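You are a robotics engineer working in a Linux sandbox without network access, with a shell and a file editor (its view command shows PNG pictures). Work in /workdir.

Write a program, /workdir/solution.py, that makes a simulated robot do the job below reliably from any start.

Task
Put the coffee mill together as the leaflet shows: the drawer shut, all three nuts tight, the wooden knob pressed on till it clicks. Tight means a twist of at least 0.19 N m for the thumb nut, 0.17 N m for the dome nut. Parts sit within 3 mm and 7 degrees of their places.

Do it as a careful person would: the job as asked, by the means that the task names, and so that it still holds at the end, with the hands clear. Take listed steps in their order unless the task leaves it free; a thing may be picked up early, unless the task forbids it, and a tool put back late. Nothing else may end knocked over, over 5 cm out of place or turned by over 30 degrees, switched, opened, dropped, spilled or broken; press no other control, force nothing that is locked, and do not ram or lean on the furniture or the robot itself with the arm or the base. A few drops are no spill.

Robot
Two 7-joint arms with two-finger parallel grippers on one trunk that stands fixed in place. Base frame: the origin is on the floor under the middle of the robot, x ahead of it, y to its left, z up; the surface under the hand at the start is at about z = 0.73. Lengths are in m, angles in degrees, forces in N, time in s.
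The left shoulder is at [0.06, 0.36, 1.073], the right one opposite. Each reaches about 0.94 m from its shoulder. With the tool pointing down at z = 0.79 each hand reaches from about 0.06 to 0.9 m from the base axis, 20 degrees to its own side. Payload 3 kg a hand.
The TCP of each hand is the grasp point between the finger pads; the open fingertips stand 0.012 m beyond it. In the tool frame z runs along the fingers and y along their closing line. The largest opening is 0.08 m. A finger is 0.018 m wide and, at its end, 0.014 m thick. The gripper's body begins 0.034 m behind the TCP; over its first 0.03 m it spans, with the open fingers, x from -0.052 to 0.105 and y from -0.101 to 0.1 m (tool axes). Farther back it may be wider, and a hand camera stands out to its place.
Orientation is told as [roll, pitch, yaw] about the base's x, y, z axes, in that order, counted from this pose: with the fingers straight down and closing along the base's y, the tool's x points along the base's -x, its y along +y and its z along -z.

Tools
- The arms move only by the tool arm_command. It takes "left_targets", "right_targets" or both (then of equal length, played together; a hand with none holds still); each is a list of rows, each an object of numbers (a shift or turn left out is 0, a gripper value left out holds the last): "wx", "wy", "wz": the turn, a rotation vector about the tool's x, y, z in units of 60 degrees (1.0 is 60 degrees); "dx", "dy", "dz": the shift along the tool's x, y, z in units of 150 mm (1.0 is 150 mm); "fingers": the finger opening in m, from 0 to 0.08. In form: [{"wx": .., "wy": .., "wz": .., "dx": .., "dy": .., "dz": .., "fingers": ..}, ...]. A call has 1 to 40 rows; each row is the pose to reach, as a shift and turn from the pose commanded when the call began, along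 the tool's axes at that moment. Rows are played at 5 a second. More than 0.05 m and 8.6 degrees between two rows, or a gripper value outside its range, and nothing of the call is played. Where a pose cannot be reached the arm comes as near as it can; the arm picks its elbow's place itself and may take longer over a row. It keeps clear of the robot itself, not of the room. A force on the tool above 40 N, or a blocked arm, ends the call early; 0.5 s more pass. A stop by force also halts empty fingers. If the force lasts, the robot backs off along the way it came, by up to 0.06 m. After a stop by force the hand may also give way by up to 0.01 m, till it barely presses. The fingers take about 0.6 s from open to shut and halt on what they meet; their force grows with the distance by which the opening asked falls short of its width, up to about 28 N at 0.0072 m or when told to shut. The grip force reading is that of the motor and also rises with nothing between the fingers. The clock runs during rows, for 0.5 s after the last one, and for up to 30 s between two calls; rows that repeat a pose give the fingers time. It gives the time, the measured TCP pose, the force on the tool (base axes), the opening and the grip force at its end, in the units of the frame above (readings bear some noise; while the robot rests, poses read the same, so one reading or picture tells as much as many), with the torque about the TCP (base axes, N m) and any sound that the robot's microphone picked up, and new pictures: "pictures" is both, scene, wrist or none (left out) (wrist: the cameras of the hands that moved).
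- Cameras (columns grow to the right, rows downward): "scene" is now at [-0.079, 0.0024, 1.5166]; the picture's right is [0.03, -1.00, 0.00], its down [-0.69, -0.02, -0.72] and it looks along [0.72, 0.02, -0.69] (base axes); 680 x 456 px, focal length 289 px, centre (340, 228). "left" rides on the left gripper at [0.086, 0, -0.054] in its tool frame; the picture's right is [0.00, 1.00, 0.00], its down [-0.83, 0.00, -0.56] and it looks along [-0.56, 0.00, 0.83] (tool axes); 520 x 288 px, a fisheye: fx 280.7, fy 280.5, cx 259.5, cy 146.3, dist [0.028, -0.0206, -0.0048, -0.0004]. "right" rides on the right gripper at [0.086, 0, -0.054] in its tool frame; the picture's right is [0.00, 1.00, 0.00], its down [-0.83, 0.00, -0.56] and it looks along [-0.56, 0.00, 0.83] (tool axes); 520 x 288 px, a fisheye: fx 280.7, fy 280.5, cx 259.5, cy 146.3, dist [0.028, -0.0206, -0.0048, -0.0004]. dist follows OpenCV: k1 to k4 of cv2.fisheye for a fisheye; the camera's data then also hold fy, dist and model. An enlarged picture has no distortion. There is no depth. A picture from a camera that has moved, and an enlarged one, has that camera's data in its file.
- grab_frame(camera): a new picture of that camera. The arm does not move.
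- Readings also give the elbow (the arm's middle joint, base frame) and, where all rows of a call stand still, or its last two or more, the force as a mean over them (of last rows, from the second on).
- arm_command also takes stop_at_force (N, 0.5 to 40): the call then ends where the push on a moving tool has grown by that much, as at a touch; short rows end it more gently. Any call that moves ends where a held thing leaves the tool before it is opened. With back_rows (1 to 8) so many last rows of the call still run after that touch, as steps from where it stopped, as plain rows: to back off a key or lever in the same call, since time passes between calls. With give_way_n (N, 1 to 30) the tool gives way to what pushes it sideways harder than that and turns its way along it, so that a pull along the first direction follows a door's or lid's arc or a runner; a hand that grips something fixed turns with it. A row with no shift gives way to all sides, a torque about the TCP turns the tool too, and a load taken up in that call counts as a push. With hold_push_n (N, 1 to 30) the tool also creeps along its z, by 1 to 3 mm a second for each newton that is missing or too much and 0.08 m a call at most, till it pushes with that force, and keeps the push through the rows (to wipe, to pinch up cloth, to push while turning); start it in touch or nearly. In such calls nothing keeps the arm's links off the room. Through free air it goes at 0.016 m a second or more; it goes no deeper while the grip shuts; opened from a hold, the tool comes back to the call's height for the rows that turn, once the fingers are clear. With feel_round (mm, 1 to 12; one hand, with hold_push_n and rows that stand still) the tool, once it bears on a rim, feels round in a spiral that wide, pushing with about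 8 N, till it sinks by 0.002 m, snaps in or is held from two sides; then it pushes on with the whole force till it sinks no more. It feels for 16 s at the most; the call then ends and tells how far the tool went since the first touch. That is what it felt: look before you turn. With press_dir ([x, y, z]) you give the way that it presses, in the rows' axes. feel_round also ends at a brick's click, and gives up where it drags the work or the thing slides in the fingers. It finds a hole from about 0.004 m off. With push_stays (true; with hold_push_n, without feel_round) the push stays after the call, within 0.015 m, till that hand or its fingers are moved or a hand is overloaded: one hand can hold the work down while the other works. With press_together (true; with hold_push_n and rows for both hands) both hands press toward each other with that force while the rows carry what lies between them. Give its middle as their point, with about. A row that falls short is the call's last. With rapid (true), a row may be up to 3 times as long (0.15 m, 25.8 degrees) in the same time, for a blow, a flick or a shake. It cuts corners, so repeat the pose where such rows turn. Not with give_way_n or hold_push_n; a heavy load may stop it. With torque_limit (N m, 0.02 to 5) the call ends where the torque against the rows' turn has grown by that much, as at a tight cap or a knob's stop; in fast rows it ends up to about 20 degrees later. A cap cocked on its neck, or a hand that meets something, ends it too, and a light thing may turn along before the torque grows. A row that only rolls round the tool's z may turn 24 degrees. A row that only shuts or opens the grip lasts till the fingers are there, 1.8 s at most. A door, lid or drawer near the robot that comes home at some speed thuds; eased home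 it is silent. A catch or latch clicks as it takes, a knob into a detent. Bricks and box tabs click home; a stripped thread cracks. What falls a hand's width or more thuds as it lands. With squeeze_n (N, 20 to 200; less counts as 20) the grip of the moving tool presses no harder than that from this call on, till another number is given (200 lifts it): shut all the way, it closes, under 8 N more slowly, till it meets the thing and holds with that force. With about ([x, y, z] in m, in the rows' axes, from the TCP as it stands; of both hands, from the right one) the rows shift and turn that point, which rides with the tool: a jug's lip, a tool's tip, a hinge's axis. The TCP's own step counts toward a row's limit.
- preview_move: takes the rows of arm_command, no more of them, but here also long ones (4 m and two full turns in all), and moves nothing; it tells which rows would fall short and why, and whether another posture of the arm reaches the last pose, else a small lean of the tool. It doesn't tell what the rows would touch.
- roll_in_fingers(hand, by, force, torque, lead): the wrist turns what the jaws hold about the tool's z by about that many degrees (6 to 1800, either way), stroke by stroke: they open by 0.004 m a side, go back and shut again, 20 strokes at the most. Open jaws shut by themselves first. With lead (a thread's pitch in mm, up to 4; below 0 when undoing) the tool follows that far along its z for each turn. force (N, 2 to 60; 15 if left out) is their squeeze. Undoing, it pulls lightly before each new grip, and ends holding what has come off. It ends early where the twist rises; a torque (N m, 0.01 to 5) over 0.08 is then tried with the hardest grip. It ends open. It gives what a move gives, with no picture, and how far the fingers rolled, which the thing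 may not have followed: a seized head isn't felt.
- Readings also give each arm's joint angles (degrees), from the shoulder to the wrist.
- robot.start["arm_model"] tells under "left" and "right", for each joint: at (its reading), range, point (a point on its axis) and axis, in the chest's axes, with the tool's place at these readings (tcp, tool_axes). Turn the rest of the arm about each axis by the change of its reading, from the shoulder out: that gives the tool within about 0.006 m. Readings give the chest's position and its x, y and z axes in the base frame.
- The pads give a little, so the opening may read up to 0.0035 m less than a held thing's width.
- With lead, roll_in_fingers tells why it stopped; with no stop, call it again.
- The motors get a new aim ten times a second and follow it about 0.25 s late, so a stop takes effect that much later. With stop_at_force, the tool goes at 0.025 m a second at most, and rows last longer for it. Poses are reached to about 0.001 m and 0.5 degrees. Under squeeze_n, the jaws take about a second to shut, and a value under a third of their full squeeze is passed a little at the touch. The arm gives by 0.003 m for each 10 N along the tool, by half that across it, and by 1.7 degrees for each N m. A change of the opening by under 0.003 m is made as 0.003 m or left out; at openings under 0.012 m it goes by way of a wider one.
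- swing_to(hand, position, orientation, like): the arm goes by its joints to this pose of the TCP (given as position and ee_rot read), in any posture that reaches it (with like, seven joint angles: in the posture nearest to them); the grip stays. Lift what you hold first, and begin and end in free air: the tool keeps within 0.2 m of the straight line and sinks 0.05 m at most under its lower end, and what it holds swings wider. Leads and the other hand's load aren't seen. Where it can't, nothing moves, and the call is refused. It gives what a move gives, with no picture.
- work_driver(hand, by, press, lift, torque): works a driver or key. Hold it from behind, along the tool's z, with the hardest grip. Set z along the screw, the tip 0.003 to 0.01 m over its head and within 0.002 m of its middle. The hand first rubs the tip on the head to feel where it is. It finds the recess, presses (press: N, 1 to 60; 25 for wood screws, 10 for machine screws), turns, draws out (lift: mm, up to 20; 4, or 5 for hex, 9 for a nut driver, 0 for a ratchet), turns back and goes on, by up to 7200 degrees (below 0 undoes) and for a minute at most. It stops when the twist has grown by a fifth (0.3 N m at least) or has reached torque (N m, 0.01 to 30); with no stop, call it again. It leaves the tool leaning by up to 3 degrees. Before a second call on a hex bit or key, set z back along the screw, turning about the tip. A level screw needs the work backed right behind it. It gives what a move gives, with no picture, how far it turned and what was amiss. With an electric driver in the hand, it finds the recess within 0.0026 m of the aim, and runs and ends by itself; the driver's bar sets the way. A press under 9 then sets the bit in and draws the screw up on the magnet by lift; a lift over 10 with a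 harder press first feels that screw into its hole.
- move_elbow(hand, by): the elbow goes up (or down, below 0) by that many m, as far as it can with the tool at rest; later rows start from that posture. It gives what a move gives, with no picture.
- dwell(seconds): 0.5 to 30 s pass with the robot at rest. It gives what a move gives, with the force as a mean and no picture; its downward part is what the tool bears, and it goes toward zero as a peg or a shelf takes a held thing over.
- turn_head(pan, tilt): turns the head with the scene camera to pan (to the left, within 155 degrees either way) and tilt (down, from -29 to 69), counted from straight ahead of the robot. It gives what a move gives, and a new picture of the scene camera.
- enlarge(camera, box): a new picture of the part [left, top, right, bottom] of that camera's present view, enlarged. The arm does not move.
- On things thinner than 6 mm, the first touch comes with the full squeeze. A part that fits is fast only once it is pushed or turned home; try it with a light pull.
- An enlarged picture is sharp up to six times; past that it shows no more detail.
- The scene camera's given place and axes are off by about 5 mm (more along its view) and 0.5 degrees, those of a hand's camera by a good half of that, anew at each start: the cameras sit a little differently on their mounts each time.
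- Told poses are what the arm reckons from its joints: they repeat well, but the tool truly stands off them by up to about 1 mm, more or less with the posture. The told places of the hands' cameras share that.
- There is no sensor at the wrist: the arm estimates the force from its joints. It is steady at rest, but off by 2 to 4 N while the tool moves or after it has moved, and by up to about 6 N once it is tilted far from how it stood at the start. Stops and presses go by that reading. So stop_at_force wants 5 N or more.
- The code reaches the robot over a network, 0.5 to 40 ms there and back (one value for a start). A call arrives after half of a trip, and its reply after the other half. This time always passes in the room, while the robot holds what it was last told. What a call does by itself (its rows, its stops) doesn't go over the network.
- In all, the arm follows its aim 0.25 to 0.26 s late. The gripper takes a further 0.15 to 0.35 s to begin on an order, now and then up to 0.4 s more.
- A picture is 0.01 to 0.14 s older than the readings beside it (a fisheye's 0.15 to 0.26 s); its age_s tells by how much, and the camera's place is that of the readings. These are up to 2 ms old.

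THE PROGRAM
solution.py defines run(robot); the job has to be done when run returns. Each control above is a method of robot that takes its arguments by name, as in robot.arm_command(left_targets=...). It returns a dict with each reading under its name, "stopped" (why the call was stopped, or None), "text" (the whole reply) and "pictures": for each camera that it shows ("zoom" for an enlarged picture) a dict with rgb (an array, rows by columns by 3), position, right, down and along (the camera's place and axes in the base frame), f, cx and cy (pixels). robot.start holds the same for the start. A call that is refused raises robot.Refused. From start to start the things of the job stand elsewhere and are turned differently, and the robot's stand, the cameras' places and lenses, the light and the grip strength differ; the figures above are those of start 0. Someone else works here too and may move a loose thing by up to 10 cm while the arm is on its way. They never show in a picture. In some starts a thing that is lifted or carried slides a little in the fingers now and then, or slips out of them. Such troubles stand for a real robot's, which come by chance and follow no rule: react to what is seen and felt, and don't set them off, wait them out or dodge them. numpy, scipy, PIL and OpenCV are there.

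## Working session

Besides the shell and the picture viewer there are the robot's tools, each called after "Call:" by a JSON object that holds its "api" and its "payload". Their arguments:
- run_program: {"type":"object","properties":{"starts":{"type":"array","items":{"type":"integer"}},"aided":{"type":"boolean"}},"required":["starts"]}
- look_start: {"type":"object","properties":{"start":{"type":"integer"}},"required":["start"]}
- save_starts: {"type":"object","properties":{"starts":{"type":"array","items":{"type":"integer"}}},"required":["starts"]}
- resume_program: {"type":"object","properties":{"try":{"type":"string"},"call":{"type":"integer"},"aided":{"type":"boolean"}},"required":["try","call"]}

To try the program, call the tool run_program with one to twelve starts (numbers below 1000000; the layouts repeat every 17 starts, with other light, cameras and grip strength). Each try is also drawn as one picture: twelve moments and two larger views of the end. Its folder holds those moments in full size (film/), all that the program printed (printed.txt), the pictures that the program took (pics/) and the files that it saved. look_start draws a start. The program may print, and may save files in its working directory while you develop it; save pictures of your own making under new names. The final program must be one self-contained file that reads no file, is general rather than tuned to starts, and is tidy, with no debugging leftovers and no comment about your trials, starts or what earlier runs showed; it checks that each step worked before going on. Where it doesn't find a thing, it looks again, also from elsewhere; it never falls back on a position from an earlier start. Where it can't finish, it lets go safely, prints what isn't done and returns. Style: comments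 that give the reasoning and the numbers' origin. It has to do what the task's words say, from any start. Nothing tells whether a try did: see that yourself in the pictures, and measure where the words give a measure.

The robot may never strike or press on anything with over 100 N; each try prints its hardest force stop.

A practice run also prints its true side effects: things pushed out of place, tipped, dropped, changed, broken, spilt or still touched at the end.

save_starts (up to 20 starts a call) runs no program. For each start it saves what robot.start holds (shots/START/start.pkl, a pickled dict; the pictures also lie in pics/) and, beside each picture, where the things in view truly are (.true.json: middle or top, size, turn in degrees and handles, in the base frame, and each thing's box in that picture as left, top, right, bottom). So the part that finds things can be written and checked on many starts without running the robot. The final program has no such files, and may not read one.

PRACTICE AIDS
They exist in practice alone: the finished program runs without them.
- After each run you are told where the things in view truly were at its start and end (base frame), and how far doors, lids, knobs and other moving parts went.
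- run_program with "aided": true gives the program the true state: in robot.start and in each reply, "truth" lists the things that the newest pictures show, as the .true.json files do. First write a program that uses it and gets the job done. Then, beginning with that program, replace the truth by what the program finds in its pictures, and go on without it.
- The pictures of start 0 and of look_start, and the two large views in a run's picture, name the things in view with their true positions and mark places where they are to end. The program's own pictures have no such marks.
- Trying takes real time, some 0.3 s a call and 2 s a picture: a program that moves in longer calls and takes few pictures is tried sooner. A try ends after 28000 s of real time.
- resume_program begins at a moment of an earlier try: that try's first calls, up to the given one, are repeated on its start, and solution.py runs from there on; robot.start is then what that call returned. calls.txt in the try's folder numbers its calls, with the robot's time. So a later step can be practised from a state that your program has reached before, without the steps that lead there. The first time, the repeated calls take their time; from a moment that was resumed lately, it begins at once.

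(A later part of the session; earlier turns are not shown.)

View /workdir/runs/057_start136/film.png

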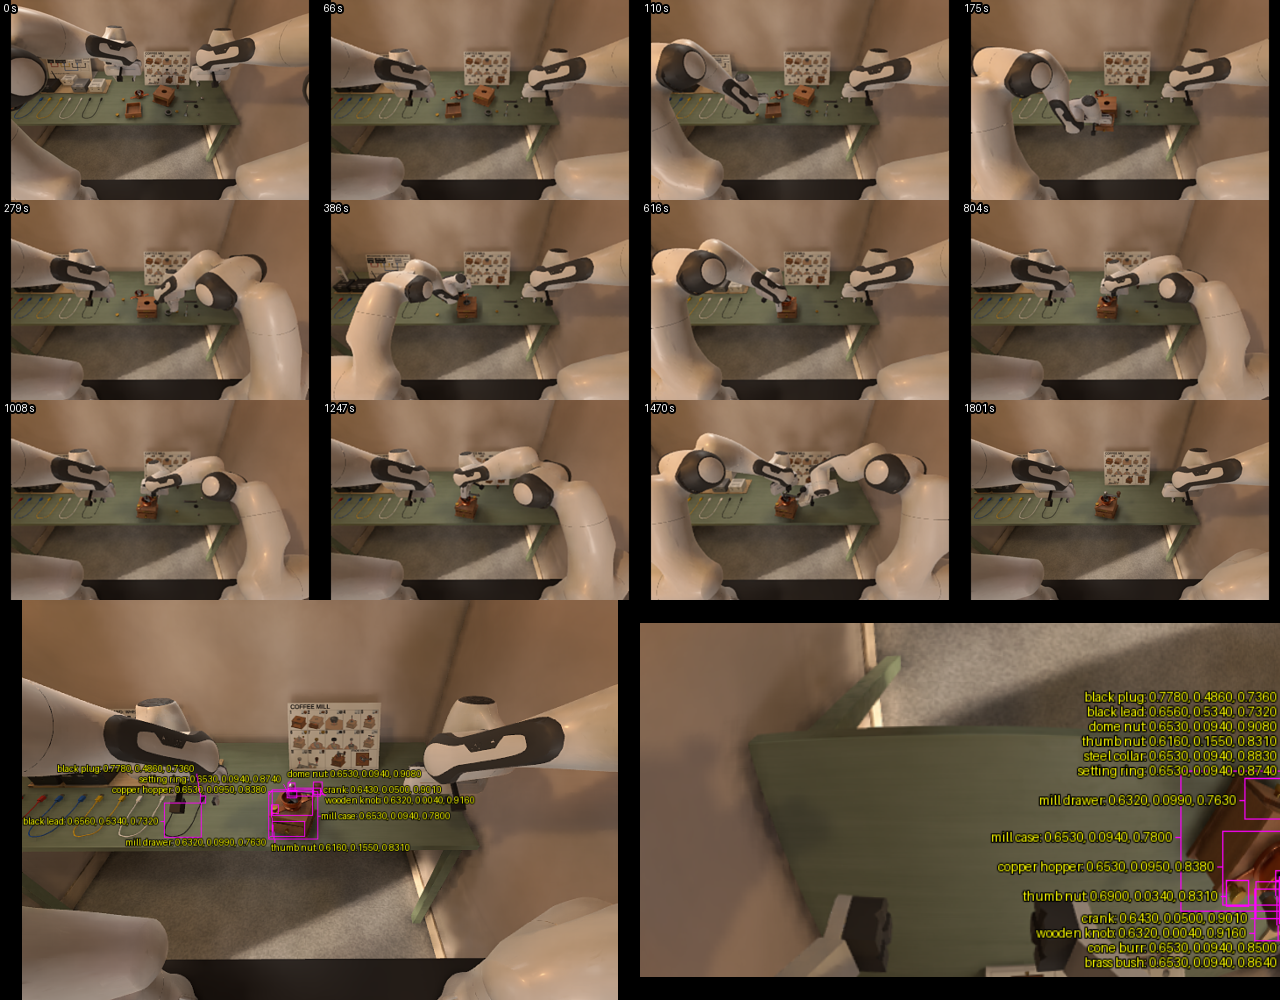

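Call:
{"api": "run_program", "payload": {"starts": [147,132,120,124,125,127,129,133,134]}}

```text
start 147: the program ran to its end; ended at 1867 s after 982 calls; force stops 0; side effects: none; picture: runs/058_start147/film.png
truly, at the start (base frame, m): mill case middle [0.769, -0.039, 0.78], turned -80.0 degrees; mill drawer middle [0.652, 0.134, 0.753], turned -98.0 degrees; ring burr middle [0.586, -0.2, 0.742], turned -98.0 degrees; cone burr middle [0.586, -0.268, 0.787], turned -117.0 degrees; copper hopper middle [0.82, 0.176, 0.753], turned -84.0 degrees; brass bush middle [0.671, -0.171, 0.736], turned -54.0 degrees; setting ring middle [0.587, -0.126, 0.734], turned -89.0 degrees; steel collar middle [0.736, -0.339, 0.735], turned -74.0 degrees; crank middle [0.785, -0.2, 0.743], turned -75.0 degrees; thumb nut middle [0.622, 0.34, 0.741], turned -118.0 degrees; thumb nut middle [0.726, 0.244, 0.741], turned -109.0 degrees; dome nut middle [0.858, -0.316, 0.741], turned -63.0 degrees; wooden knob middle [0.849, -0.263, 0.75], turned -61.0 degrees
truly, at the end (base frame, m): mill case middle [0.65, 0.027, 0.78], turned -97.0 degrees; mill drawer middle [0.629, 0.029, 0.763], turned -97.0 degrees; ring burr middle [0.649, 0.026, 0.811], turned -122.0 degrees; cone burr middle [0.649, 0.026, 0.85], turned -102.0 degrees; copper hopper middle [0.649, 0.027, 0.838], turned 128.0 degrees; brass bush middle [0.649, 0.026, 0.864], turned -57.0 degrees; setting ring middle [0.649, 0.026, 0.874], turned -97.0 degrees; steel collar middle [0.649, 0.025, 0.883], turned -83.0 degrees; crank middle [0.644, -0.02, 0.901], turned -96.0 degrees; thumb nut middle [0.693, -0.029, 0.831], turned 67.0 degrees; thumb nut middle [0.606, 0.082, 0.831],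 turned -108.0 degrees; dome nut middle [0.649, 0.025, 0.908], turned -146.0 degrees; wooden knob middle [0.639, -0.067, 0.915], turned -1.0 degrees; black lead middle [0.656, 0.534, 0.732]; black plug middle [0.778, 0.486, 0.736], turned -90.0 degrees
The coffee mill is put together.

start 132: the program ran to its end; ended at 2194 s after 1265 calls; force stops 0; side effects: none; picture: runs/058_start132/film.png
truly, at the start (base frame, m): mill case middle [0.743, -0.024, 0.78], turned -76.0 degrees; mill drawer middle [0.672, 0.19, 0.753], turned -82.0 degrees; ring burr middle [0.587, -0.15, 0.742], turned -115.0 degrees; cone burr middle [0.621, -0.281, 0.787], turned -82.0 degrees; copper hopper middle [0.868, 0.214, 0.753], turned -68.0 degrees; brass bush middle [0.712, -0.143, 0.736], turned -88.0 degrees; setting ring middle [0.678, -0.215, 0.734], turned -99.0 degrees; steel collar middle [0.731, -0.311, 0.735], turned -107.0 degrees; crank middle [0.765, -0.22, 0.743], turned -82.0 degrees; thumb nut middle [0.756, 0.329, 0.741], turned -104.0 degrees; thumb nut middle [0.618, 0.31, 0.741], turned -109.0 degrees; dome nut middle [0.691, -0.384, 0.741], turned -103.0 degrees; wooden knob middle [0.875, -0.109, 0.75], turned -56.0 degrees
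truly, at the end (base frame, m): mill case middle [0.654, 0.037, 0.78], turned -101.0 degrees; mill drawer middle [0.633, 0.04, 0.763], turned -101.0 degrees; ring burr middle [0.654, 0.037, 0.811], turned -132.0 degrees; cone burr middle [0.654, 0.037, 0.85], turned -107.0 degrees; copper hopper middle [0.654, 0.037, 0.838], turned 124.0 degrees; brass bush middle [0.655, 0.037, 0.864], turned -39.0 degrees; setting ring middle [0.654, 0.037, 0.875], turned -101.0 degrees; steel collar middle [0.654, 0.037, 0.883], turned -99.0 degrees; crank middle [0.646, -0.007, 0.901], turned -101.0 degrees; thumb nut middle [0.694, -0.022, 0.831], turned 70.0 degrees; thumb nut middle [0.615, 0.095, 0.831], turned -114.0 degrees; dome nut middle [0.654, 0.037, 0.908], turned 126.0 degrees; wooden knob middle [0.638, -0.054, 0.917], turned 98.0 degrees; black lead middle [0.656, 0.534, 0.732]; black plug middle [0.778, 0.486, 0.736], turned -90.0 degrees
Trying again: the wooden knob was not where it should be.
Trying again: the wooden knob seems to lie where no hand can get at it.
Trying again: the wooden knob seems to lie where no hand can get at it.
Trying again: the wooden knob seems to lie where no hand can get at it.
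Trying again: the wooden knob seems to lie where no hand can get at it.
Trying again: the wooden knob seems to lie where no hand can get at it.
Trying again: the wooden knob seems to lie where no hand can get at it.
Trying again: the wooden knob seems to lie where no hand can get at it.
Trying again: the wooden knob was not where it should be.
The coffee mill is put together.

start 120: the program ran to its end; ended at 1848 s after 973 calls; force stops 0; side effects: none; picture: runs/058_start120/film.png
truly, at the start (base frame, m): mill case middle [0.773, -0.035, 0.78], turned -112.0 degrees; mill drawer middle [0.639, 0.166, 0.753], turned -93.0 degrees; ring burr middle [0.591, -0.078, 0.742], turned -87.0 degrees; cone burr middle [0.586, -0.162, 0.787], turned -127.0 degrees; copper hopper middle [0.811, 0.218, 0.753], turned -69.0 degrees; brass bush middle [0.701, -0.209, 0.736], turned -74.0 degrees; setting ring middle [0.701, -0.263, 0.734], turned -90.0 degrees; steel collar middle [0.743, -0.332, 0.735], turned -84.0 degrees; crank middle [0.777, -0.215, 0.743], turned -65.0 degrees; thumb nut middle [0.62, 0.338, 0.741], turned -102.0 degrees; thumb nut middle [0.636, 0.284, 0.741], turned -59.0 degrees; dome nut middle [0.912, -0.351, 0.741], turned -126.0 degrees; wooden knob middle [0.878, -0.272, 0.75], turned -129.0 degrees
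truly, at the end (base frame, m): mill case middle [0.654, 0.081, 0.78], turned -94.0 degrees; mill drawer middle [0.632, 0.083, 0.763], turned -93.0 degrees; ring burr middle [0.654, 0.082, 0.811], turned -103.0 degrees; cone burr middle [0.654, 0.081, 0.85], turned -100.0 degrees; copper hopper middle [0.654, 0.082, 0.838], turned 132.0 degrees; brass bush middle [0.654, 0.081, 0.864], turned -94.0 degrees; setting ring middle [0.654, 0.08, 0.874], turned -72.0 degrees; steel collar middle [0.654, 0.08, 0.883], turned -65.0 degrees; crank middle [0.651, 0.035, 0.9], turned -94.0 degrees; thumb nut middle [0.607, 0.134, 0.831], turned -85.0 degrees; thumb nut middle [0.7, 0.028, 0.831], turned 127.0 degrees; dome nut middle [0.654, 0.079, 0.908], turned 100.0 degrees; wooden knob middle [0.648, -0.013, 0.915], turned -64.0 degrees; black lead middle [0.656, 0.534, 0.732]; black plug middle [0.778, 0.486, 0.736], turned -90.0 degrees
Trying again: the case was not where it should be.
Trying again: the steel collar was not where it should be.
The coffee mill is put together.

start 124: the program ran to its end; ended at 2009 s after 1049 calls; force stops 0; side effects: none; picture: runs/058_start124/film.png
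truly, at the start (base frame, m): mill case middle [0.775, -0.037, 0.78], turned -120.0 degrees; mill drawer middle [0.642, 0.166, 0.753], turned -96.0 degrees; ring burr middle [0.607, -0.11, 0.742], turned -57.0 degrees; cone burr middle [0.587, -0.228, 0.787], turned -87.0 degrees; copper hopper middle [0.824, 0.18, 0.753], turned -92.0 degrees; brass bush middle [0.687, -0.174, 0.736], turned -111.0 degrees; setting ring middle [0.692, -0.291, 0.734], turned -79.0 degrees; steel collar middle [0.64, -0.321, 0.735], turned -129.0 degrees; crank middle [0.803, -0.218, 0.743], turned -105.0 degrees; thumb nut middle [0.633, 0.284, 0.741], turned -103.0 degrees; thumb nut middle [0.687, 0.282, 0.741], turned -97.0 degrees; dome nut middle [0.775, -0.326, 0.741], turned -82.0 degrees; wooden knob middle [0.895, -0.26, 0.75], turned -68.0 degrees; black plug middle [0.778, 0.486, 0.736], turned -90.0 degrees; black lead middle [0.656, 0.534, 0.732]
truly, at the end (base frame, m): mill case middle [0.646, 0.05, 0.78], turned -113.0 degrees; mill drawer middle [0.626, 0.059, 0.763], turned -113.0 degrees; ring burr middle [0.646, 0.05, 0.811], turned -89.0 degrees; cone burr middle [0.646, 0.049, 0.85], turned -119.0 degrees; copper hopper middle [0.646, 0.05, 0.838], turned 113.0 degrees; brass bush middle [0.646, 0.049, 0.864], turned -113.0 degrees; setting ring middle [0.646, 0.048, 0.874], turned -72.0 degrees; steel collar middle [0.646, 0.048, 0.883], turned -121.0 degrees; crank middle [0.628, 0.006, 0.9], turned -113.0 degrees; thumb nut middle [0.672, -0.015, 0.831], turned 45.0 degrees; thumb nut middle [0.619, 0.116, 0.831], turned -117.0 degrees; dome nut middle [0.645, 0.047, 0.908], turned 177.0 degrees; wooden knob middle [0.609, -0.038, 0.914], turned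 -24.0 degrees; black lead middle [0.656, 0.534, 0.732]; black plug middle [0.778, 0.486, 0.736], turned -90.0 degrees
The coffee mill is put together.

start 125: the program ran to its end; ended at 2328 s after 1238 calls; force stops 0; side effects: none; picture: runs/058_start125/film.png
truly, at the start (base frame, m): mill case middle [0.765, -0.021, 0.78], turned -109.0 degrees; mill drawer middle [0.655, 0.171, 0.753], turned -73.0 degrees; ring burr middle [0.638, -0.182, 0.742], turned -108.0 degrees; cone burr middle [0.607, -0.283, 0.787], turned -123.0 degrees; copper hopper middle [0.882, 0.217, 0.753], turned -80.0 degrees; brass bush middle [0.623, -0.059, 0.736], turned -59.0 degrees; setting ring middle [0.734, -0.316, 0.734], turned -90.0 degrees; steel collar middle [0.69, -0.33, 0.735], turned -119.0 degrees; crank middle [0.818, -0.215, 0.743], turned -91.0 degrees; thumb nut middle [0.674, 0.346, 0.741], turned -87.0 degrees; thumb nut middle [0.783, 0.164, 0.741], turned -91.0 degrees; dome nut middle [0.821, -0.304, 0.741], turned -79.0 degrees; wooden knob middle [0.759, -0.243, 0.75], turned -78.0 degrees
truly, at the end (base frame, m): mill case middle [0.633, 0.09, 0.78], turned -95.0 degrees; mill drawer middle [0.612, 0.092, 0.763], turned -95.0 degrees; ring burr middle [0.633, 0.09, 0.811], turned -114.0 degrees; cone burr middle [0.633, 0.089, 0.85], turned -101.0 degrees; copper hopper middle [0.633, 0.091, 0.838], turned 130.0 degrees; brass bush middle [0.633, 0.09, 0.864], turned -95.0 degrees; setting ring middle [0.633, 0.089, 0.874], turned -74.0 degrees; steel collar middle [0.633, 0.089, 0.883], turned -102.0 degrees; crank middle [0.629, 0.044, 0.901], turned -95.0 degrees; thumb nut middle [0.587, 0.144, 0.831], turned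 -77.0 degrees; thumb nut middle [0.678, 0.036, 0.831], turned 79.0 degrees; dome nut middle [0.633, 0.089, 0.908], turned -161.0 degrees; wooden knob middle [0.625, -0.003, 0.915], turned -19.0 degrees; black lead middle [0.656, 0.534, 0.732]; black plug middle [0.778, 0.486, 0.736], turned -90.0 degrees
The thumb nut was turned till the fingers slipped, but its twist could not be measured.
Trying again: the crank was not where it should be.
The coffee mill is put together.

start 127: the program ran to its end; ended at 2061 s after 1160 calls; force stops 1, the hardest at 40 N; side effects: none; picture: runs/058_start127/film.png
truly, at the start (base frame, m): mill case middle [0.773, -0.038, 0.78], turned -119.0 degrees; mill drawer middle [0.645, 0.192, 0.753], turned -73.0 degrees; ring burr middle [0.577, -0.094, 0.742], turned -96.0 degrees; cone burr middle [0.601, -0.308, 0.787], turned -106.0 degrees; copper hopper middle [0.823, 0.252, 0.753], turned -86.0 degrees; brass bush middle [0.754, -0.226, 0.736], turned -117.0 degrees; setting ring middle [0.661, -0.27, 0.734], turned -102.0 degrees; steel collar middle [0.681, -0.343, 0.735], turned -64.0 degrees; crank middle [0.809, -0.252, 0.743], turned -79.0 degrees; thumb nut middle [0.657, 0.346, 0.741], turned -114.0 degrees; thumb nut middle [0.735, 0.322, 0.741], turned -107.0 degrees; dome nut middle [0.853, -0.345, 0.741], turned -69.0 degrees; wooden knob middle [0.899, -0.19, 0.75], turned -116.0 degrees
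truly, at the end (base frame, m): mill case middle [0.65, 0.057, 0.78], turned -99.0 degrees; mill drawer middle [0.629, 0.061, 0.763], turned -99.0 degrees; ring burr middle [0.65, 0.057, 0.811], turned -102.0 degrees; cone burr middle [0.65, 0.057, 0.85], turned -97.0 degrees; copper hopper middle [0.65, 0.058, 0.838], turned 126.0 degrees; brass bush middle [0.65, 0.057, 0.864], turned -125.0 degrees; setting ring middle [0.65, 0.056, 0.874], turned -130.0 degrees; steel collar middle [0.65, 0.056, 0.883], turned -26.0 degrees; crank middle [0.644, 0.012, 0.901], turned -98.0 degrees; thumb nut middle [0.608, 0.114, 0.831], turned -60.0 degrees; thumb nut middle [0.691, -0.001, 0.831], turned 62.0 degrees; dome nut middle [0.65, 0.056, 0.908], turned -169.0 degrees; wooden knob middle [0.637, -0.035, 0.916], turned -65.0 degrees; black lead middle [0.656, 0.534, 0.732]; black plug middle [0.778, 0.486, 0.736], turned -90.0 degrees
Trying again: the case was not where it should be.
Trying again: the case was not where it should be.
Trying again: the drawer was not where it should be.
Trying again: the thumb nut was not where it should be.
Trying again: the wooden knob was not where it should be.
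The coffee mill is put together.

start 129: the program ran to its end; ended at 2135 s after 1159 calls; force stops 0; side effects: none; picture: runs/058_start129/film.png
truly, at the start (base frame, m): mill case middle [0.783, -0.021, 0.78], turned -60.0 degrees; mill drawer middle [0.634, 0.161, 0.753], turned -87.0 degrees; ring burr middle [0.585, -0.147, 0.742], turned -80.0 degrees; cone burr middle [0.629, -0.306, 0.787], turned -62.0 degrees; copper hopper middle [0.846, 0.23, 0.753], turned -78.0 degrees; brass bush middle [0.697, -0.199, 0.736], turned -72.0 degrees; setting ring middle [0.609, -0.238, 0.734], turned -121.0 degrees; steel collar middle [0.692, -0.379, 0.735], turned -81.0 degrees; crank middle [0.811, -0.232, 0.743], turned -85.0 degrees; thumb nut middle [0.747, 0.304, 0.741], turned -107.0 degrees; thumb nut middle [0.753, 0.229, 0.741], turned -121.0 degrees; dome nut middle [0.765, -0.326, 0.741], turned -87.0 degrees; wooden knob middle [0.758, -0.248, 0.75], turned -76.0 degrees
truly, at the end (base frame, m): mill case middle [0.652, 0.029, 0.78], turned -100.0 degrees; mill drawer middle [0.631, 0.034, 0.763], turned -100.0 degrees; ring burr middle [0.651, 0.03, 0.811], turned 84.0 degrees; cone burr middle [0.651, 0.029, 0.85], turned -16.0 degrees; copper hopper middle [0.651, 0.03, 0.838], turned 125.0 degrees; brass bush middle [0.651, 0.029, 0.864], turned -53.0 degrees; setting ring middle [0.651, 0.029, 0.874], turned -119.0 degrees; steel collar middle [0.651, 0.029, 0.883], turned -85.0 degrees; crank middle [0.643, -0.016, 0.901], turned -100.0 degrees; thumb nut middle [0.692, -0.029, 0.831], turned 65.0 degrees; thumb nut middle [0.611, 0.087, 0.831], turned -120.0 degrees; dome nut middle [0.65, 0.028, 0.908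], turned 141.0 degrees; wooden knob middle [0.635, -0.062, 0.916], turned -22.0 degrees; black lead middle [0.656, 0.534, 0.732]; black plug middle [0.778, 0.486, 0.736], turned -90.0 degrees
Trying again: the ring burr was not where it should be.
Trying again: the hopper was not where it should be.
The coffee mill is put together.

start 133: the program ran to its end; ended at 2141 s after 1140 calls; force stops 0; side effects: none; picture: runs/058_start133/film.png
truly, at the start (base frame, m): mill case middle [0.769, -0.035, 0.78], turned -91.0 degrees; mill drawer middle [0.648, 0.132, 0.753], turned -101.0 degrees; ring burr middle [0.576, -0.108, 0.742], turned -92.0 degrees; cone burr middle [0.584, -0.201, 0.787], turned -80.0 degrees; copper hopper middle [0.801, 0.168, 0.753], turned -101.0 degrees; brass bush middle [0.679, -0.159, 0.736], turned -69.0 degrees; setting ring middle [0.684, -0.24, 0.734], turned -81.0 degrees; steel collar middle [0.672, -0.31, 0.735], turned -115.0 degrees; crank middle [0.789, -0.25, 0.743], turned -92.0 degrees; thumb nut middle [0.764, 0.297, 0.741], turned -77.0 degrees; thumb nut middle [0.679, 0.29, 0.741], turned -60.0 degrees; dome nut middle [0.849, -0.348, 0.741], turned -64.0 degrees; wooden knob middle [0.868, -0.147, 0.75], turned -74.0 degrees
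truly, at the end (base frame, m): mill case middle [0.653, 0.055, 0.78], turned -100.0 degrees; mill drawer middle [0.632, 0.058, 0.763], turned -99.0 degrees; ring burr middle [0.653, 0.055, 0.811], turned -117.0 degrees; cone burr middle [0.653, 0.055, 0.85], turned -105.0 degrees; copper hopper middle [0.653, 0.056, 0.838], turned 125.0 degrees; brass bush middle [0.653, 0.055, 0.864], turned -56.0 degrees; setting ring middle [0.652, 0.055, 0.875], turned -80.0 degrees; steel collar middle [0.653, 0.054, 0.884], turned -110.0 degrees; crank middle [0.646, 0.01, 0.901], turned -99.0 degrees; thumb nut middle [0.694, -0.003, 0.831], turned 73.0 degrees; thumb nut middle [0.612, 0.112, 0.831], turned -62.0 degrees; dome nut middle [0.652, 0.054, 0.908], turned -176.0 degrees; wooden knob middle [0.639, -0.037, 0.916], turned 19.0 degrees; black lead middle [0.656, 0.534, 0.732]; black plug middle [0.778, 0.486, 0.736], turned -90.0 degrees
Trying again: the ring burr was not where it should be.
Trying again: the cone burr was not where it should be.
Trying again: the thumb nut was not where it should be.
The coffee mill is put together.

start 134: the program ran to its end; ended at 1993 s after 1043 calls; force stops 0; side effects: none; picture: runs/058_start134/film.png
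truly, at the start (base frame, m): mill case middle [0.785, 0.012, 0.78], turned -89.0 degrees; mill drawer middle [0.661, 0.169, 0.753], turned -92.0 degrees; ring burr middle [0.631, -0.159, 0.742], turned -71.0 degrees; cone burr middle [0.645, -0.338, 0.787], turned -79.0 degrees; copper hopper middle [0.833, 0.21, 0.753], turned -97.0 degrees; brass bush middle [0.759, -0.093, 0.736], turned -109.0 degrees; setting ring middle [0.713, -0.262, 0.734], turned -68.0 degrees; steel collar middle [0.722, -0.352, 0.735], turned -103.0 degrees; crank middle [0.792, -0.224, 0.743], turned -114.0 degrees; thumb nut middle [0.606, 0.298, 0.741], turned -95.0 degrees; thumb nut middle [0.698, 0.326, 0.741], turned -65.0 degrees; dome nut middle [0.795, -0.338, 0.741], turned -121.0 degrees; wooden knob middle [0.902, -0.199, 0.75], turned -71.0 degrees; black plug middle [0.778, 0.486, 0.736], turned -90.0 degrees; black lead middle [0.656, 0.534, 0.732]
truly, at the end (base frame, m): mill case middle [0.653, 0.044, 0.78], turned -94.0 degrees; mill drawer middle [0.631, 0.045, 0.763], turned -94.0 degrees; ring burr middle [0.652, 0.044, 0.811], turned -64.0 degrees; cone burr middle [0.652, 0.044, 0.85], turned -100.0 degrees; copper hopper middle [0.652, 0.044, 0.838], turned 131.0 degrees; brass bush middle [0.652, 0.044, 0.863], turned -70.0 degrees; setting ring middle [0.652, 0.043, 0.874], turned -62.0 degrees; steel collar middle [0.652, 0.043, 0.883], turned -104.0 degrees; crank middle [0.649, -0.002, 0.901], turned -94.0 degrees; thumb nut middle [0.606, 0.097, 0.831], turned -90.0 degrees; thumb nut middle [0.699, -0.01, 0.831], turned 102.0 degrees; dome nut middle [0.652, 0.043, 0.908], turned 100.0 degrees; wooden knob middle [0.646, -0.049, 0.916], turned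 -14.0 degrees; black lead middle [0.656, 0.534, 0.732]; black plug middle [0.778, 0.486, 0.736], turned -90.0 degrees
Trying again: the drawer was not where it should be.
The coffee mill is put together.
```

```bash
cd /workdir; cmp solution.py final_057.py && echo same
```

```text
same
```

```bash
cd /workdir; ls runs/058_start125 | head; head -c 1200 runs/058_start125/calls.txt; echo; echo ----; for s in 057_start136 058_start{147,132,120,124,125,127,129,133,134}; do echo "$s clicks: $(grep -c -i click runs/$s/calls.txt) thuds: $(grep -c -i thud runs/$s/calls.txt) cracks: $(grep -c -i crack runs/$s/calls.txt)"; done; echo; grep -n -i -E "force on the tool|overload|40 N|stopped" runs/058_start127/calls.txt | cut -c1-200 | head -30
```

```text
calls.txt
film
film.png
pics
printed.txt
solution.py
1 1.4 s arm_command
2 4.0 s arm_command
3 4.0 s enlarge
4 4.0 s enlarge
5 4.0 s enlarge
6 4.1 s enlarge
7 8.2 s arm_command
8 8.2 s enlarge
9 8.2 s enlarge
10 8.3 s enlarge
11 8.3 s enlarge
12 11.2 s arm_command
13 11.2 s enlarge
14 11.2 s enlarge
15 11.2 s enlarge
16 11.2 s enlarge
17 15.3 s arm_command
18 15.3 s enlarge
19 15.3 s enlarge
20 15.4 s enlarge
21 15.4 s enlarge
22 41.8 s arm_command
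23 50.3 s arm_command
24 51.3 s arm_command
25 51.3 s enlarge
26 54.8 s arm_command
27 54.8 s enlarge
28 58.4 s arm_command
29 58.4 s enlarge
30 59.4 s move_elbow
31 62.9 s arm_command
32 62.9 s enlarge
33 63.8 s arm_command
34 65.1 s move_elbow
35 69.2 s arm_command
36 69.2 s enlarge
37 72.9 s arm_command
38 75.4 s arm_command
39 81.6 s arm_command
40 81.6 s enlarge
41 85.2 s arm_command
42 85.2 s enlarge
43 86.2 s move_elbow
44 89.7 s arm_command
45 89.7 s enlarge
46 91.1 s move_elbow
47 94.6 s arm_command
48 94.6 s enlarge
49 95.6 s arm_command
50 99.7 s arm_command
51 99.7 s enlarge
52 114.8 s arm_command
53 117.6 s arm_command
54 122.3 s arm_command
55 122.3 s enlarge
56 124.3 s arm_command
57 124.3 s enlarge
58 126.0 s arm_command
59 126.0 s enlarge
60 129.1 s arm_command
61 129.2 s 
----
057_start136 clicks: 0 thuds: 0 cracks: 0
058_start147 clicks: 0 thuds: 0 cracks: 0
058_start132 clicks: 0 thuds: 0 cracks: 0
058_start120 clicks: 0 thuds: 0 cracks: 0
058_start124 clicks: 0 thuds: 0 cracks: 0
058_start125 clicks: 0 thuds: 0 cracks: 0
058_start127 clicks: 0 thuds: 0 cracks: 0
058_start129 clicks: 0 thuds: 0 cracks: 0
058_start133 clicks: 0 thuds: 0 cracks: 0
058_start134 clicks: 0 thuds: 0 cracks: 0
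```

```bash
cd /workdir; cat src/85_steps.py src/90_run.py
```

```text
# --------------------------------------------------------- the leaflet's steps

ARM_TOP, PIN_TOP = 8.3, 26.3  # mm over the crank's underside


class Job(Fitter):
    def get_ready(self):
        """Finds the parts, and how the two cameras sit on the hands."""
        bench = self.bench
        plans = self.survey()
        for hand, part in (self.left, bench.drawer), (self.right, bench.ring_burr):
            if part.lost:
                raise Astray(part)
            if hand.eye is hand.told_eye:
                self.use(hand)
                mount = self.calibrate(hand, part)
                for plan in plans[hand]:
                    plan.remount(mount)
        bench.confirm(sum(plans.values(), []), 6)
        if any(part.lost for part in bench.parts):
            self.survey()

    def place_case(self):
        bench, case, drawer = self.bench, self.bench.case, self.bench.drawer
        if not drawer.held:
            for part in case, drawer:
                if part.lost:
                    raise Astray(part)
            bench.site = bench.site or bench.choose_site(self.hands)
            for part in bench.standing(case, drawer):
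                if bench.in_the_way(part, bench.site, self.hands):
                    self.relay(part, self.hands)
            # There is seldom room to put the drawer aside, so the left hand keeps it meanwhile.
            self.take(drawer, self.grip_for(drawer, self.left))
        self.carry_case()

    def carry_case(self):
        bench, case = self.bench, self.bench.case
        if case.lost:
            raise Astray(case)
        if flat(case.pose.p - bench.site.p) > 12 * MM or abs(case.pose.yaw) > 5:
            grips = find_grips(self.right, case, case.pose, bench.things(case), fitting=False)
            if not grips:
                raise Trouble("the case is out of reach")
            self.take(case, grips[0])
            self.set_down(self.right, bench.site)

    def insert_drawer(self):
        """The drawer has 0.6 mm of play a side, so it goes in with its left corner first."""
        case, drawer, hand = self.bench.case, self.bench.drawer, self.left

        def corner(x, y, yaw=0, z=12.5):  # the hand's pose that puts that corner here, 2.5 mm off the floor
            return hand.bearing(self.seat(x, y, z, yaw) @ Pose([-114.1 * MM, -54.35 * MM, 0]))

        def check_grip():  # the pads cover 12 mm of its wall, and it is to go out over the table's edge
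            hand.go(rest=LOOK_REST)
            firm = self.check_load(hand) and hand.held.at(hand.grip.hold.point)[2] > -5 * MM
            if not firm and self.spot_for(hand):
                self.put_back(hand)
                raise Trouble("the drawer has slid in the fingers")

        if not drawer.held:
            self.take(drawer, self.grip_for(drawer, hand))
        drawer.goal = Pose(np.array(DRAWER_SEAT) * MM)
        self.carry_case()  # it may have been moved since
        self.use(hand)
        check_grip()
        self.measure(hand, case, [corner(54, 54, z=142), corner(4, 54, z=122)])
        self.bench.travel(hand, corner(-90, 52, -4))
        check_grip()
        hand.go(corner(-69, 52, -4), stride=8 * MM, rest=1)
        for way in (-60.8, 52, -4), (-60.3, 56.2, -4), (-58, 56, -0.5), (-40, 54.35):
            hand.go(corner(*way), stride=3 * MM, stop_at_force=8)
        # The case slides at 3 N, less than the arm can feel, so the camera tells whether the drawer caught.
        hand.go(rest=LOOK_REST)
        view, spread = hand.look(self.seat(-65, 0, 50).p, 0.09), (2, 2, 0.5, 0, 0, 2)
        stayed = fit_shape([view], CASE, case.pose, spread, 3)
        pushed = best_fit([view], CASE, [self.seat(0, 0, 0, yaw) for yaw in range(-10, 11, 2)],
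                          grid(np.arange(13, 28), np.arange(-4, 5), [0]) * MM @ case.pose.R.T, spread)
        caught = pushed.support[0] > stayed.support[0] + 0.2 and flat(pushed.pose.p - case.pose.p) > 10 * MM
        if caught or stayed.support[0] < 0.3:
            hand.go(corner(-90, 54.35), stride=8 * MM)
            raise Astray(case)
        hand.go(corner(4, 54.35), stride=5 * MM, stop_at_force=8)
        hand.go(corner(4, 54.35, z=10))
        drawer.rest_on(case, hand.unload().pose)
        hand.set_fingers(hand.grip.hold.opening, 4)
        hand.go(hand.aim @ Pose(40 * MM * UP))

    def shut_drawer(self):
        """Pushes the drawer home by its knob, which stands 24.5 mm before its origin."""
        case, drawer, hand = self.bench.case, self.bench.drawer, self.left
        if not drawer.base:
            self.insert_drawer()
        self.use(hand)
        for _ in range(3):
            pose = self.find_in_mill(hand, drawer, 60)
            if not pose:
                raise Astray(drawer)
            drawer.pose = pose
            x = drawer.place.p[0] / MM
            if x > DRAWER_SEAT[0] - 1.5:
                return
            self.bench.travel(hand, self.before_drawer(x - 50, 78), fingers=0.0)
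            hand.go(self.before_drawer(x - 50, 38), rest=2)
            hand.go(self.before_drawer(-102, 38), stride=5 * MM, stop_at_force=8)
            hand.go(self.before_drawer(-130, 38), self.before_drawer(-130, 130), fingers=WIDE)
            drawer.place = drawer.goal
        raise Trouble("the drawer does not shut")

    def sharpen_eyes(self):
        """The case is larger and plainer than the parts that the cameras were first set by."""
        for hand in self.hands:
            self.use(hand)
            self.calibrate(hand, self.bench.case)

    def fit_burr(self, part, *heights):
        hand = self.right
        self.install(hand, part, self.find_case, lambda: self.facing(hand, 30, *(self.seat(0, 0, z).p for z in heights)))
        self.inspect(hand, part)

    def fit_hopper(self):
        hand, hopper = self.left, self.bench.hopper

        def locate(hand):
            over = self.seat(0, 0, HOPPER_SEAT + 160, 45) @ stance([0, 0, 0], 0, hopper.leans[0])
            self.measure(hand, self.bench.case, self.abreast(hand, over, 70 * MM))

        def way():  # the ears fit either way round
            yaw = min((45, 225), key=lambda yaw: abs(wrap(hand.bearing(self.seat(0, 0, 0, yaw)).yaw)))
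            # The crank's weight will tip the spindle to the right, so the hopper is drawn left till the studs stop it:
            # by its 0.7 mm of play, and by the 0.6 mm that the aim may be off.
            return [self.seat(0, y, z, yaw) for y, z in ((0, SPINDLE_TIP), (0, STUD_TIP), (1.3, HOPPER_SEAT))]

        self.install(hand, hopper, locate, way)
        hand.go(hand.aim.raised(30 * MM), rest=LOOK_REST)
        self.inspect(hand, hopper)

    def fit_thumb_nut(self, nut, stud, turner):
        """The nuts stand on the left, so the left hand sets both on; only the right one can turn the far one."""
        case = self.bench.case
        # The strokes swing the hand 45 degrees either way from facing the spindle, clear of the hopper.
        yaw = case.pose.yaw + heading(-np.array(stud)) + 45

        def locate(hand):
            tip = self.seat(*stud, STUD_TIP).p
            self.measure(hand, case, self.both_sides(hand, tip, TABLE + 0.15, yaw), reach=3, focus=(tip, 0.04))

        def way():  # it drops 5 mm over the stud, and the thread takes it the last 6
            return self.facing(self.left, yaw, *(self.seat(*stud, z).p for z in (STUD_TIP, NUT_SEAT + 6)))

        def gauge():  # at 0.35 N m the whole mill follows the nut; the camera tells its turn to 0.5 degrees
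            guesses = [case.pose.swung(-angle * UP, self.seat(*stud, 0).p) for angle in range(0, 81, 2)]
            steps = np.arange(-3, 3.1, 1.5) * MM
            fit = best_fit([self.sight(turner, case)], CASE, guesses, grid(steps, steps, [0]), (1, 1, 0, 0, 0, 2), tries=2)
            if not fit.sure:
                return np.nan
            case.pose = fit.pose
            return -case.pose.yaw / 1.5

        if not nut.base:
            self.install(self.left, nut, locate, way)
        self.use(turner)
        locate(turner)
        self.screw_down(turner, nut, self.seat(*stud, 0).p, NUT_SEAT, yaw, gauge)
        self.inspect(turner, nut)

    def fit_on_spindle(self, part, z):
        hand, hopper = self.right, self.bench.hopper

        def way():
            points = [self.on_spindle(height) for height in (SPINDLE_TIP, SHOULDER, z)]
            if z < BRIDGE_TOP:  # the bush draws the spindle along into the hopper's bore
                points[2:] = [hopper.pose.at(UP * (height - HOPPER_SEAT) * MM) for height in (BRIDGE_TOP, z)]
            return self.facing(hand, 30, *points)

        self.install(hand, part, self.find_spindle, way)
        self.inspect(hand, part)

    def on_pin(self, z):
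        """A point of the crank's pin, z mm over the crank's underside."""
        return self.bench.crank.pose.at(np.array([0, -CRANK_THROW, z]) * MM)

    def find_crank(self, hand):
        """Measures the crank, and its pin from close by."""
        crank, pin = self.bench.crank, self.on_pin(ARM_TOP)
        level = self.hover(hand, pin, self.seat(0, 0, CRANK_SEAT + PIN_TOP + 30).p[2])
        stations = [stance([*pin[:2], level], crank.pose.yaw + yaw) for yaw in (150, 30)]
        wide, close = self.sights_in_mill(hand, crank, stations, (pin, 28 * MM))
        fit = best_fit(wide, CRANK, hanging(self.seat(0, 0, CRANK_SEAT)), grid([-2, 0, 2], [-2, 0, 2], [0]) * MM, (2,) * 6)
        fit = fit_shape(wide + close, CRANK, fit.pose, (2,) * 6, 2)
        if not fit.sure or np.linalg.norm(fit.pose.p - self.seat(0, 0, CRANK_SEAT + 1).p) > 4 * MM:
            raise Astray(crank)
        crank.pose = fit.pose

    def fit_crank(self):
        """The crank goes on whichever way the spindle's square happens to face, and is then turned to the right."""
        case, cone, crank, hand = self.bench.case, self.bench.cone_burr, self.bench.crank, self.right

        def locate(hand):
            views, spread = self.find_spindle(hand, case.pose.yaw + 90), (0.3, 0.3, 0.5, 0, 0, 20)
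            fits = [fit_shape(views, SQUARE, upright(cone.pose.p, yaw), spread, 0.8) for yaw in range(0, 90, 10)]
            cone.pose = fit_shape(views, SQUARE, max(fits, key=lambda fit: sum(fit.support)).pose, spread, 0.8).pose

        def way():
            yaw = case.pose.yaw + wrap(cone.pose.yaw - case.pose.yaw, 90)
            return [upright(self.on_spindle(z), yaw) for z in (SPINDLE_TIP, SQUARE_TOP, CRANK_SEAT)]

        if not crank.base:
            self.put(hand, crank, locate, way)
            home = self.seat(0, 0, CRANK_SEAT)
            hand.go(*[hand.aim.swung(UP * angle, home.p) for angle in np.linspace(0, wrap(home.yaw - hand.load.yaw), 16)])
            self.let_go(hand)
            crank.rest_on(case, crank.pose)
        self.use(hand)
        self.find_crank(hand)

    def fit_dome_nut(self):
        """The spindle turns freely, so the right hand stops the crank while the left one turns the nut.

        It does not grip it: held a degree askew, the crank would stall the nut short of its seat.
        """
        bench, nut, crank, left, right = self.bench, self.bench.dome_nut, self.bench.crank, self.left, self.right

        def gauge():  # the twist reaches the resting right hand as a push across the crank
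            push = -np.dot(right.read("mean force"), crank.pose.R[:, 0])
            return push * CRANK_THROW * MM / PROOF if left.gap < NUT_OPENING - 3 * MM else 0.0

        def astride(yaw, x):  # leaning far out leaves the left hand room; the pads span the crank's droop
            return self.seat(0, 0, CRANK_SEAT, yaw) @ stance(np.array([x, 4 - CRANK_THROW, -2]) * MM, 90, 60)

        if not nut.base:  # it drops over the spindle's tip, and the thread takes it the last 5 mm
            self.install(right, nut, self.find_spindle,
                         lambda: self.facing(right, 30, self.on_spindle(SPINDLE_TIP), self.on_spindle(DOME_SEAT + 5)))
        self.use(right)
        self.find_crank(right)
        bench.travel(right, astride(crank.place.yaw, 0) @ Pose(40 * MM * UP), fingers=30 * MM)
        try:
            if not right.go(astride(crank.place.yaw, 0), stride=5 * MM, stop_at_force=10):
                raise Trouble("the right hand did not get astride the crank")
            right.go(*[astride(yaw, 9) for yaw in np.linspace(crank.place.yaw, 0, 10)], rest=2)
            crank.pose = self.seat(0, 0, CRANK_SEAT)
            yaw = crank.pose.yaw - 45
            self.measure(left, nut, [stance(nut.pose.p + 0.05 * UP, yaw - back) for back in (90, 0)], WIDE, reach=3, rise=3)
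            self.screw_down(left, nut, nut.pose.p, DOME_SEAT, yaw, gauge)
        finally:
            right.go(right.aim @ Pose([0, 4 * MM, 0]), right.aim @ Pose([0, 4 * MM, 50 * MM]), stride=10 * MM)
        bench.travel(left, stance(nut.pose.p + [-0.03, 0.2, 0.09], -90))
        self.use(right)
        self.find_crank(right)
        if crank.pose.tilt > 4:
            raise Trouble("the dome nut does not hold the crank level")
        nut.pose = upright(crank.pose.at(ARM_TOP * MM * UP))
        self.inspect(right, nut)

    def fit_knob(self):
        bench, knob, hand = self.bench, self.bench.knob, self.right
        yaw = bench.crank.pose.yaw + 90
        if not knob.base:  # it slides on freely till close over the crank's arm
            self.link.sounds = ""
            self.put(hand, knob, self.find_crank, lambda: self.facing(hand, yaw, self.on_pin(PIN_TOP), self.on_pin(ARM_TOP + 4)))
            knob.rest_on(bench.case, hand.load)
        elif "snap" not in self.link.sounds:
            knob.pose = upright(knob.pose.p, yaw)
            self.take(knob, Grip(hand, knob.holds[0], Pose(knob.holds[0].point)), lift=0)
        if hand.part:
            self.press_knob()
        self.use(hand)
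        self.inspect(hand, knob)

    def press_knob(self):
        case, crank, knob, left, right = self.bench.case, self.bench.crank, self.bench.knob, self.left, self.right
        # The pin stands 19 mm out over the case's foot, so the left hand keeps the mill from tipping.
        rest = self.seat(0, 58, CASE_TOP + 15) @ stance([0, 0, 0], -90, 35)
        start = right.aim
        try:
            self.bench.travel(left, rest.raised(15 * MM), fingers=0.0)
            left.go(rest.raised(-2 * MM), stride=3 * MM, stop_at_force=8)
            for force in range(6, 31, 4):  # a push fit takes 5 to 25 N
                if "snap" not in self.link.sounds:
                    right.go(rest=8, hold_push_n=force)
            # The crank turns under the push, so it is set to the case's right once more.
            back = -wrap(heading(case.pose.local(self.on_pin(0))) + 90) * UP
            right.go(start.raised(right.aim.p[2] - start.p[2]).swung(back, crank.pose.p), stride=2 * MM, rest=2)
            crank.pose = crank.pose.swung(back, crank.pose.p)
        finally:
            if right.part:
                self.let_go(right)
            left.go(left.aim.raised(45 * MM), stride=10 * MM)
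        knob.pose = upright(self.on_pin(ARM_TOP))
        knob.goal = knob.place
        if "snap" not in self.link.sounds:
            raise Trouble("the knob did not click")

    def steps(self):
        """(what it does, the part that it finishes, how, with what)"""
        bench, (near, far) = self.bench, self.bench.thumb_nuts
        return [("finding the parts", None, self.get_ready),
                ("setting up the case", bench.case, self.place_case),
                ("shutting the drawer in the case", bench.drawer, self.shut_drawer),
                ("checking the cameras", None, self.sharpen_eyes),
                ("fitting the ring burr", bench.ring_burr, self.fit_burr, bench.ring_burr, CASE_TOP + 1, RING_SEAT),
                ("fitting the cone burr", bench.cone_burr, self.fit_burr, bench.cone_burr, RING_TOP + 1, RING_SEAT + 2, CONE_SEAT),
                ("fitting the hopper", bench.hopper, self.fit_hopper),
                ("tightening the near thumb nut", near, self.fit_thumb_nut, near, STUDS["near"], self.left),
                ("tightening the far thumb nut", far, self.fit_thumb_nut, far, STUDS["far"], self.right),
                ("fitting the brass bush", bench.bush, self.fit_on_spindle, bench.bush, BUSH_SEAT),
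                ("fitting the setting ring", bench.setting_ring, self.fit_on_spindle, bench.setting_ring, SETTING_SEAT),
                ("fitting the steel collar", bench.collar, self.fit_on_spindle, bench.collar, COLLAR_SEAT),
                ("fitting the crank", bench.crank, self.fit_crank),
                ("tightening the dome nut", bench.dome_nut, self.fit_dome_nut),
                ("pressing the knob on", bench.knob, self.fit_knob),
                ("checking that the drawer is still shut", None, self.shut_drawer)]

    def lift_hands(self):
        for hand in self.hands:
            if not hand.part:
                hand.set_fingers(max(hand.gap, NUT_OPENING), 3)
            hand.go(hand.aim.raised(30 * MM), stride=10 * MM)
            if not hand.reaches(hand.pose, FULL_STRETCH):  # a straight arm follows no rows but those that bend it
                hand.go(hand.pose.shifted(40 * MM * unit(hand.shoulder - hand.wrist(hand.pose))))

    def recover(self, trouble):
        """Sets down what the hands hold, except the drawer, and looks for a part that has gone astray."""
        self.lift_hands()
        for hand in self.hands:
            if hand.part not in (None, self.bench.drawer):
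                self.put_back(hand)
        if isinstance(trouble, Astray):
            self.search(trouble.part)

    def attempt(self, step, *arguments):
        """Does a step, up to twelve times over."""
        trouble = None
        for _ in range(12):
            try:
                if trouble:
                    print(f"Trying again: {trouble}.")
                    self.recover(trouble)
                return step(*arguments)
            except Trouble as error:
                trouble = error
        raise trouble

    def withdraw(self):
        """Sets down what the hands still hold, and takes them clear of the work."""
        for hand in self.hands:
            if hand.part:
                self.put_back(hand)
        for hand in self.hands:
            self.bench.park(hand)


def run(robot):
    job = Job(robot)
    steps = job.steps()
    try:
        while steps:
            _, part, *step = steps[0]
            job.attempt(*step)
            steps.pop(0)
            if part:
                part.done = True
        print("The coffee mill is put together.")
    except Trouble as trouble:
        print(f"Giving up: {trouble}. Not done: {'; '.join(step[0] for step in steps)}.")
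    try:
        job.attempt(job.withdraw)
    except Trouble as trouble:
        print(f"The hands are not clear: {trouble}.")
```

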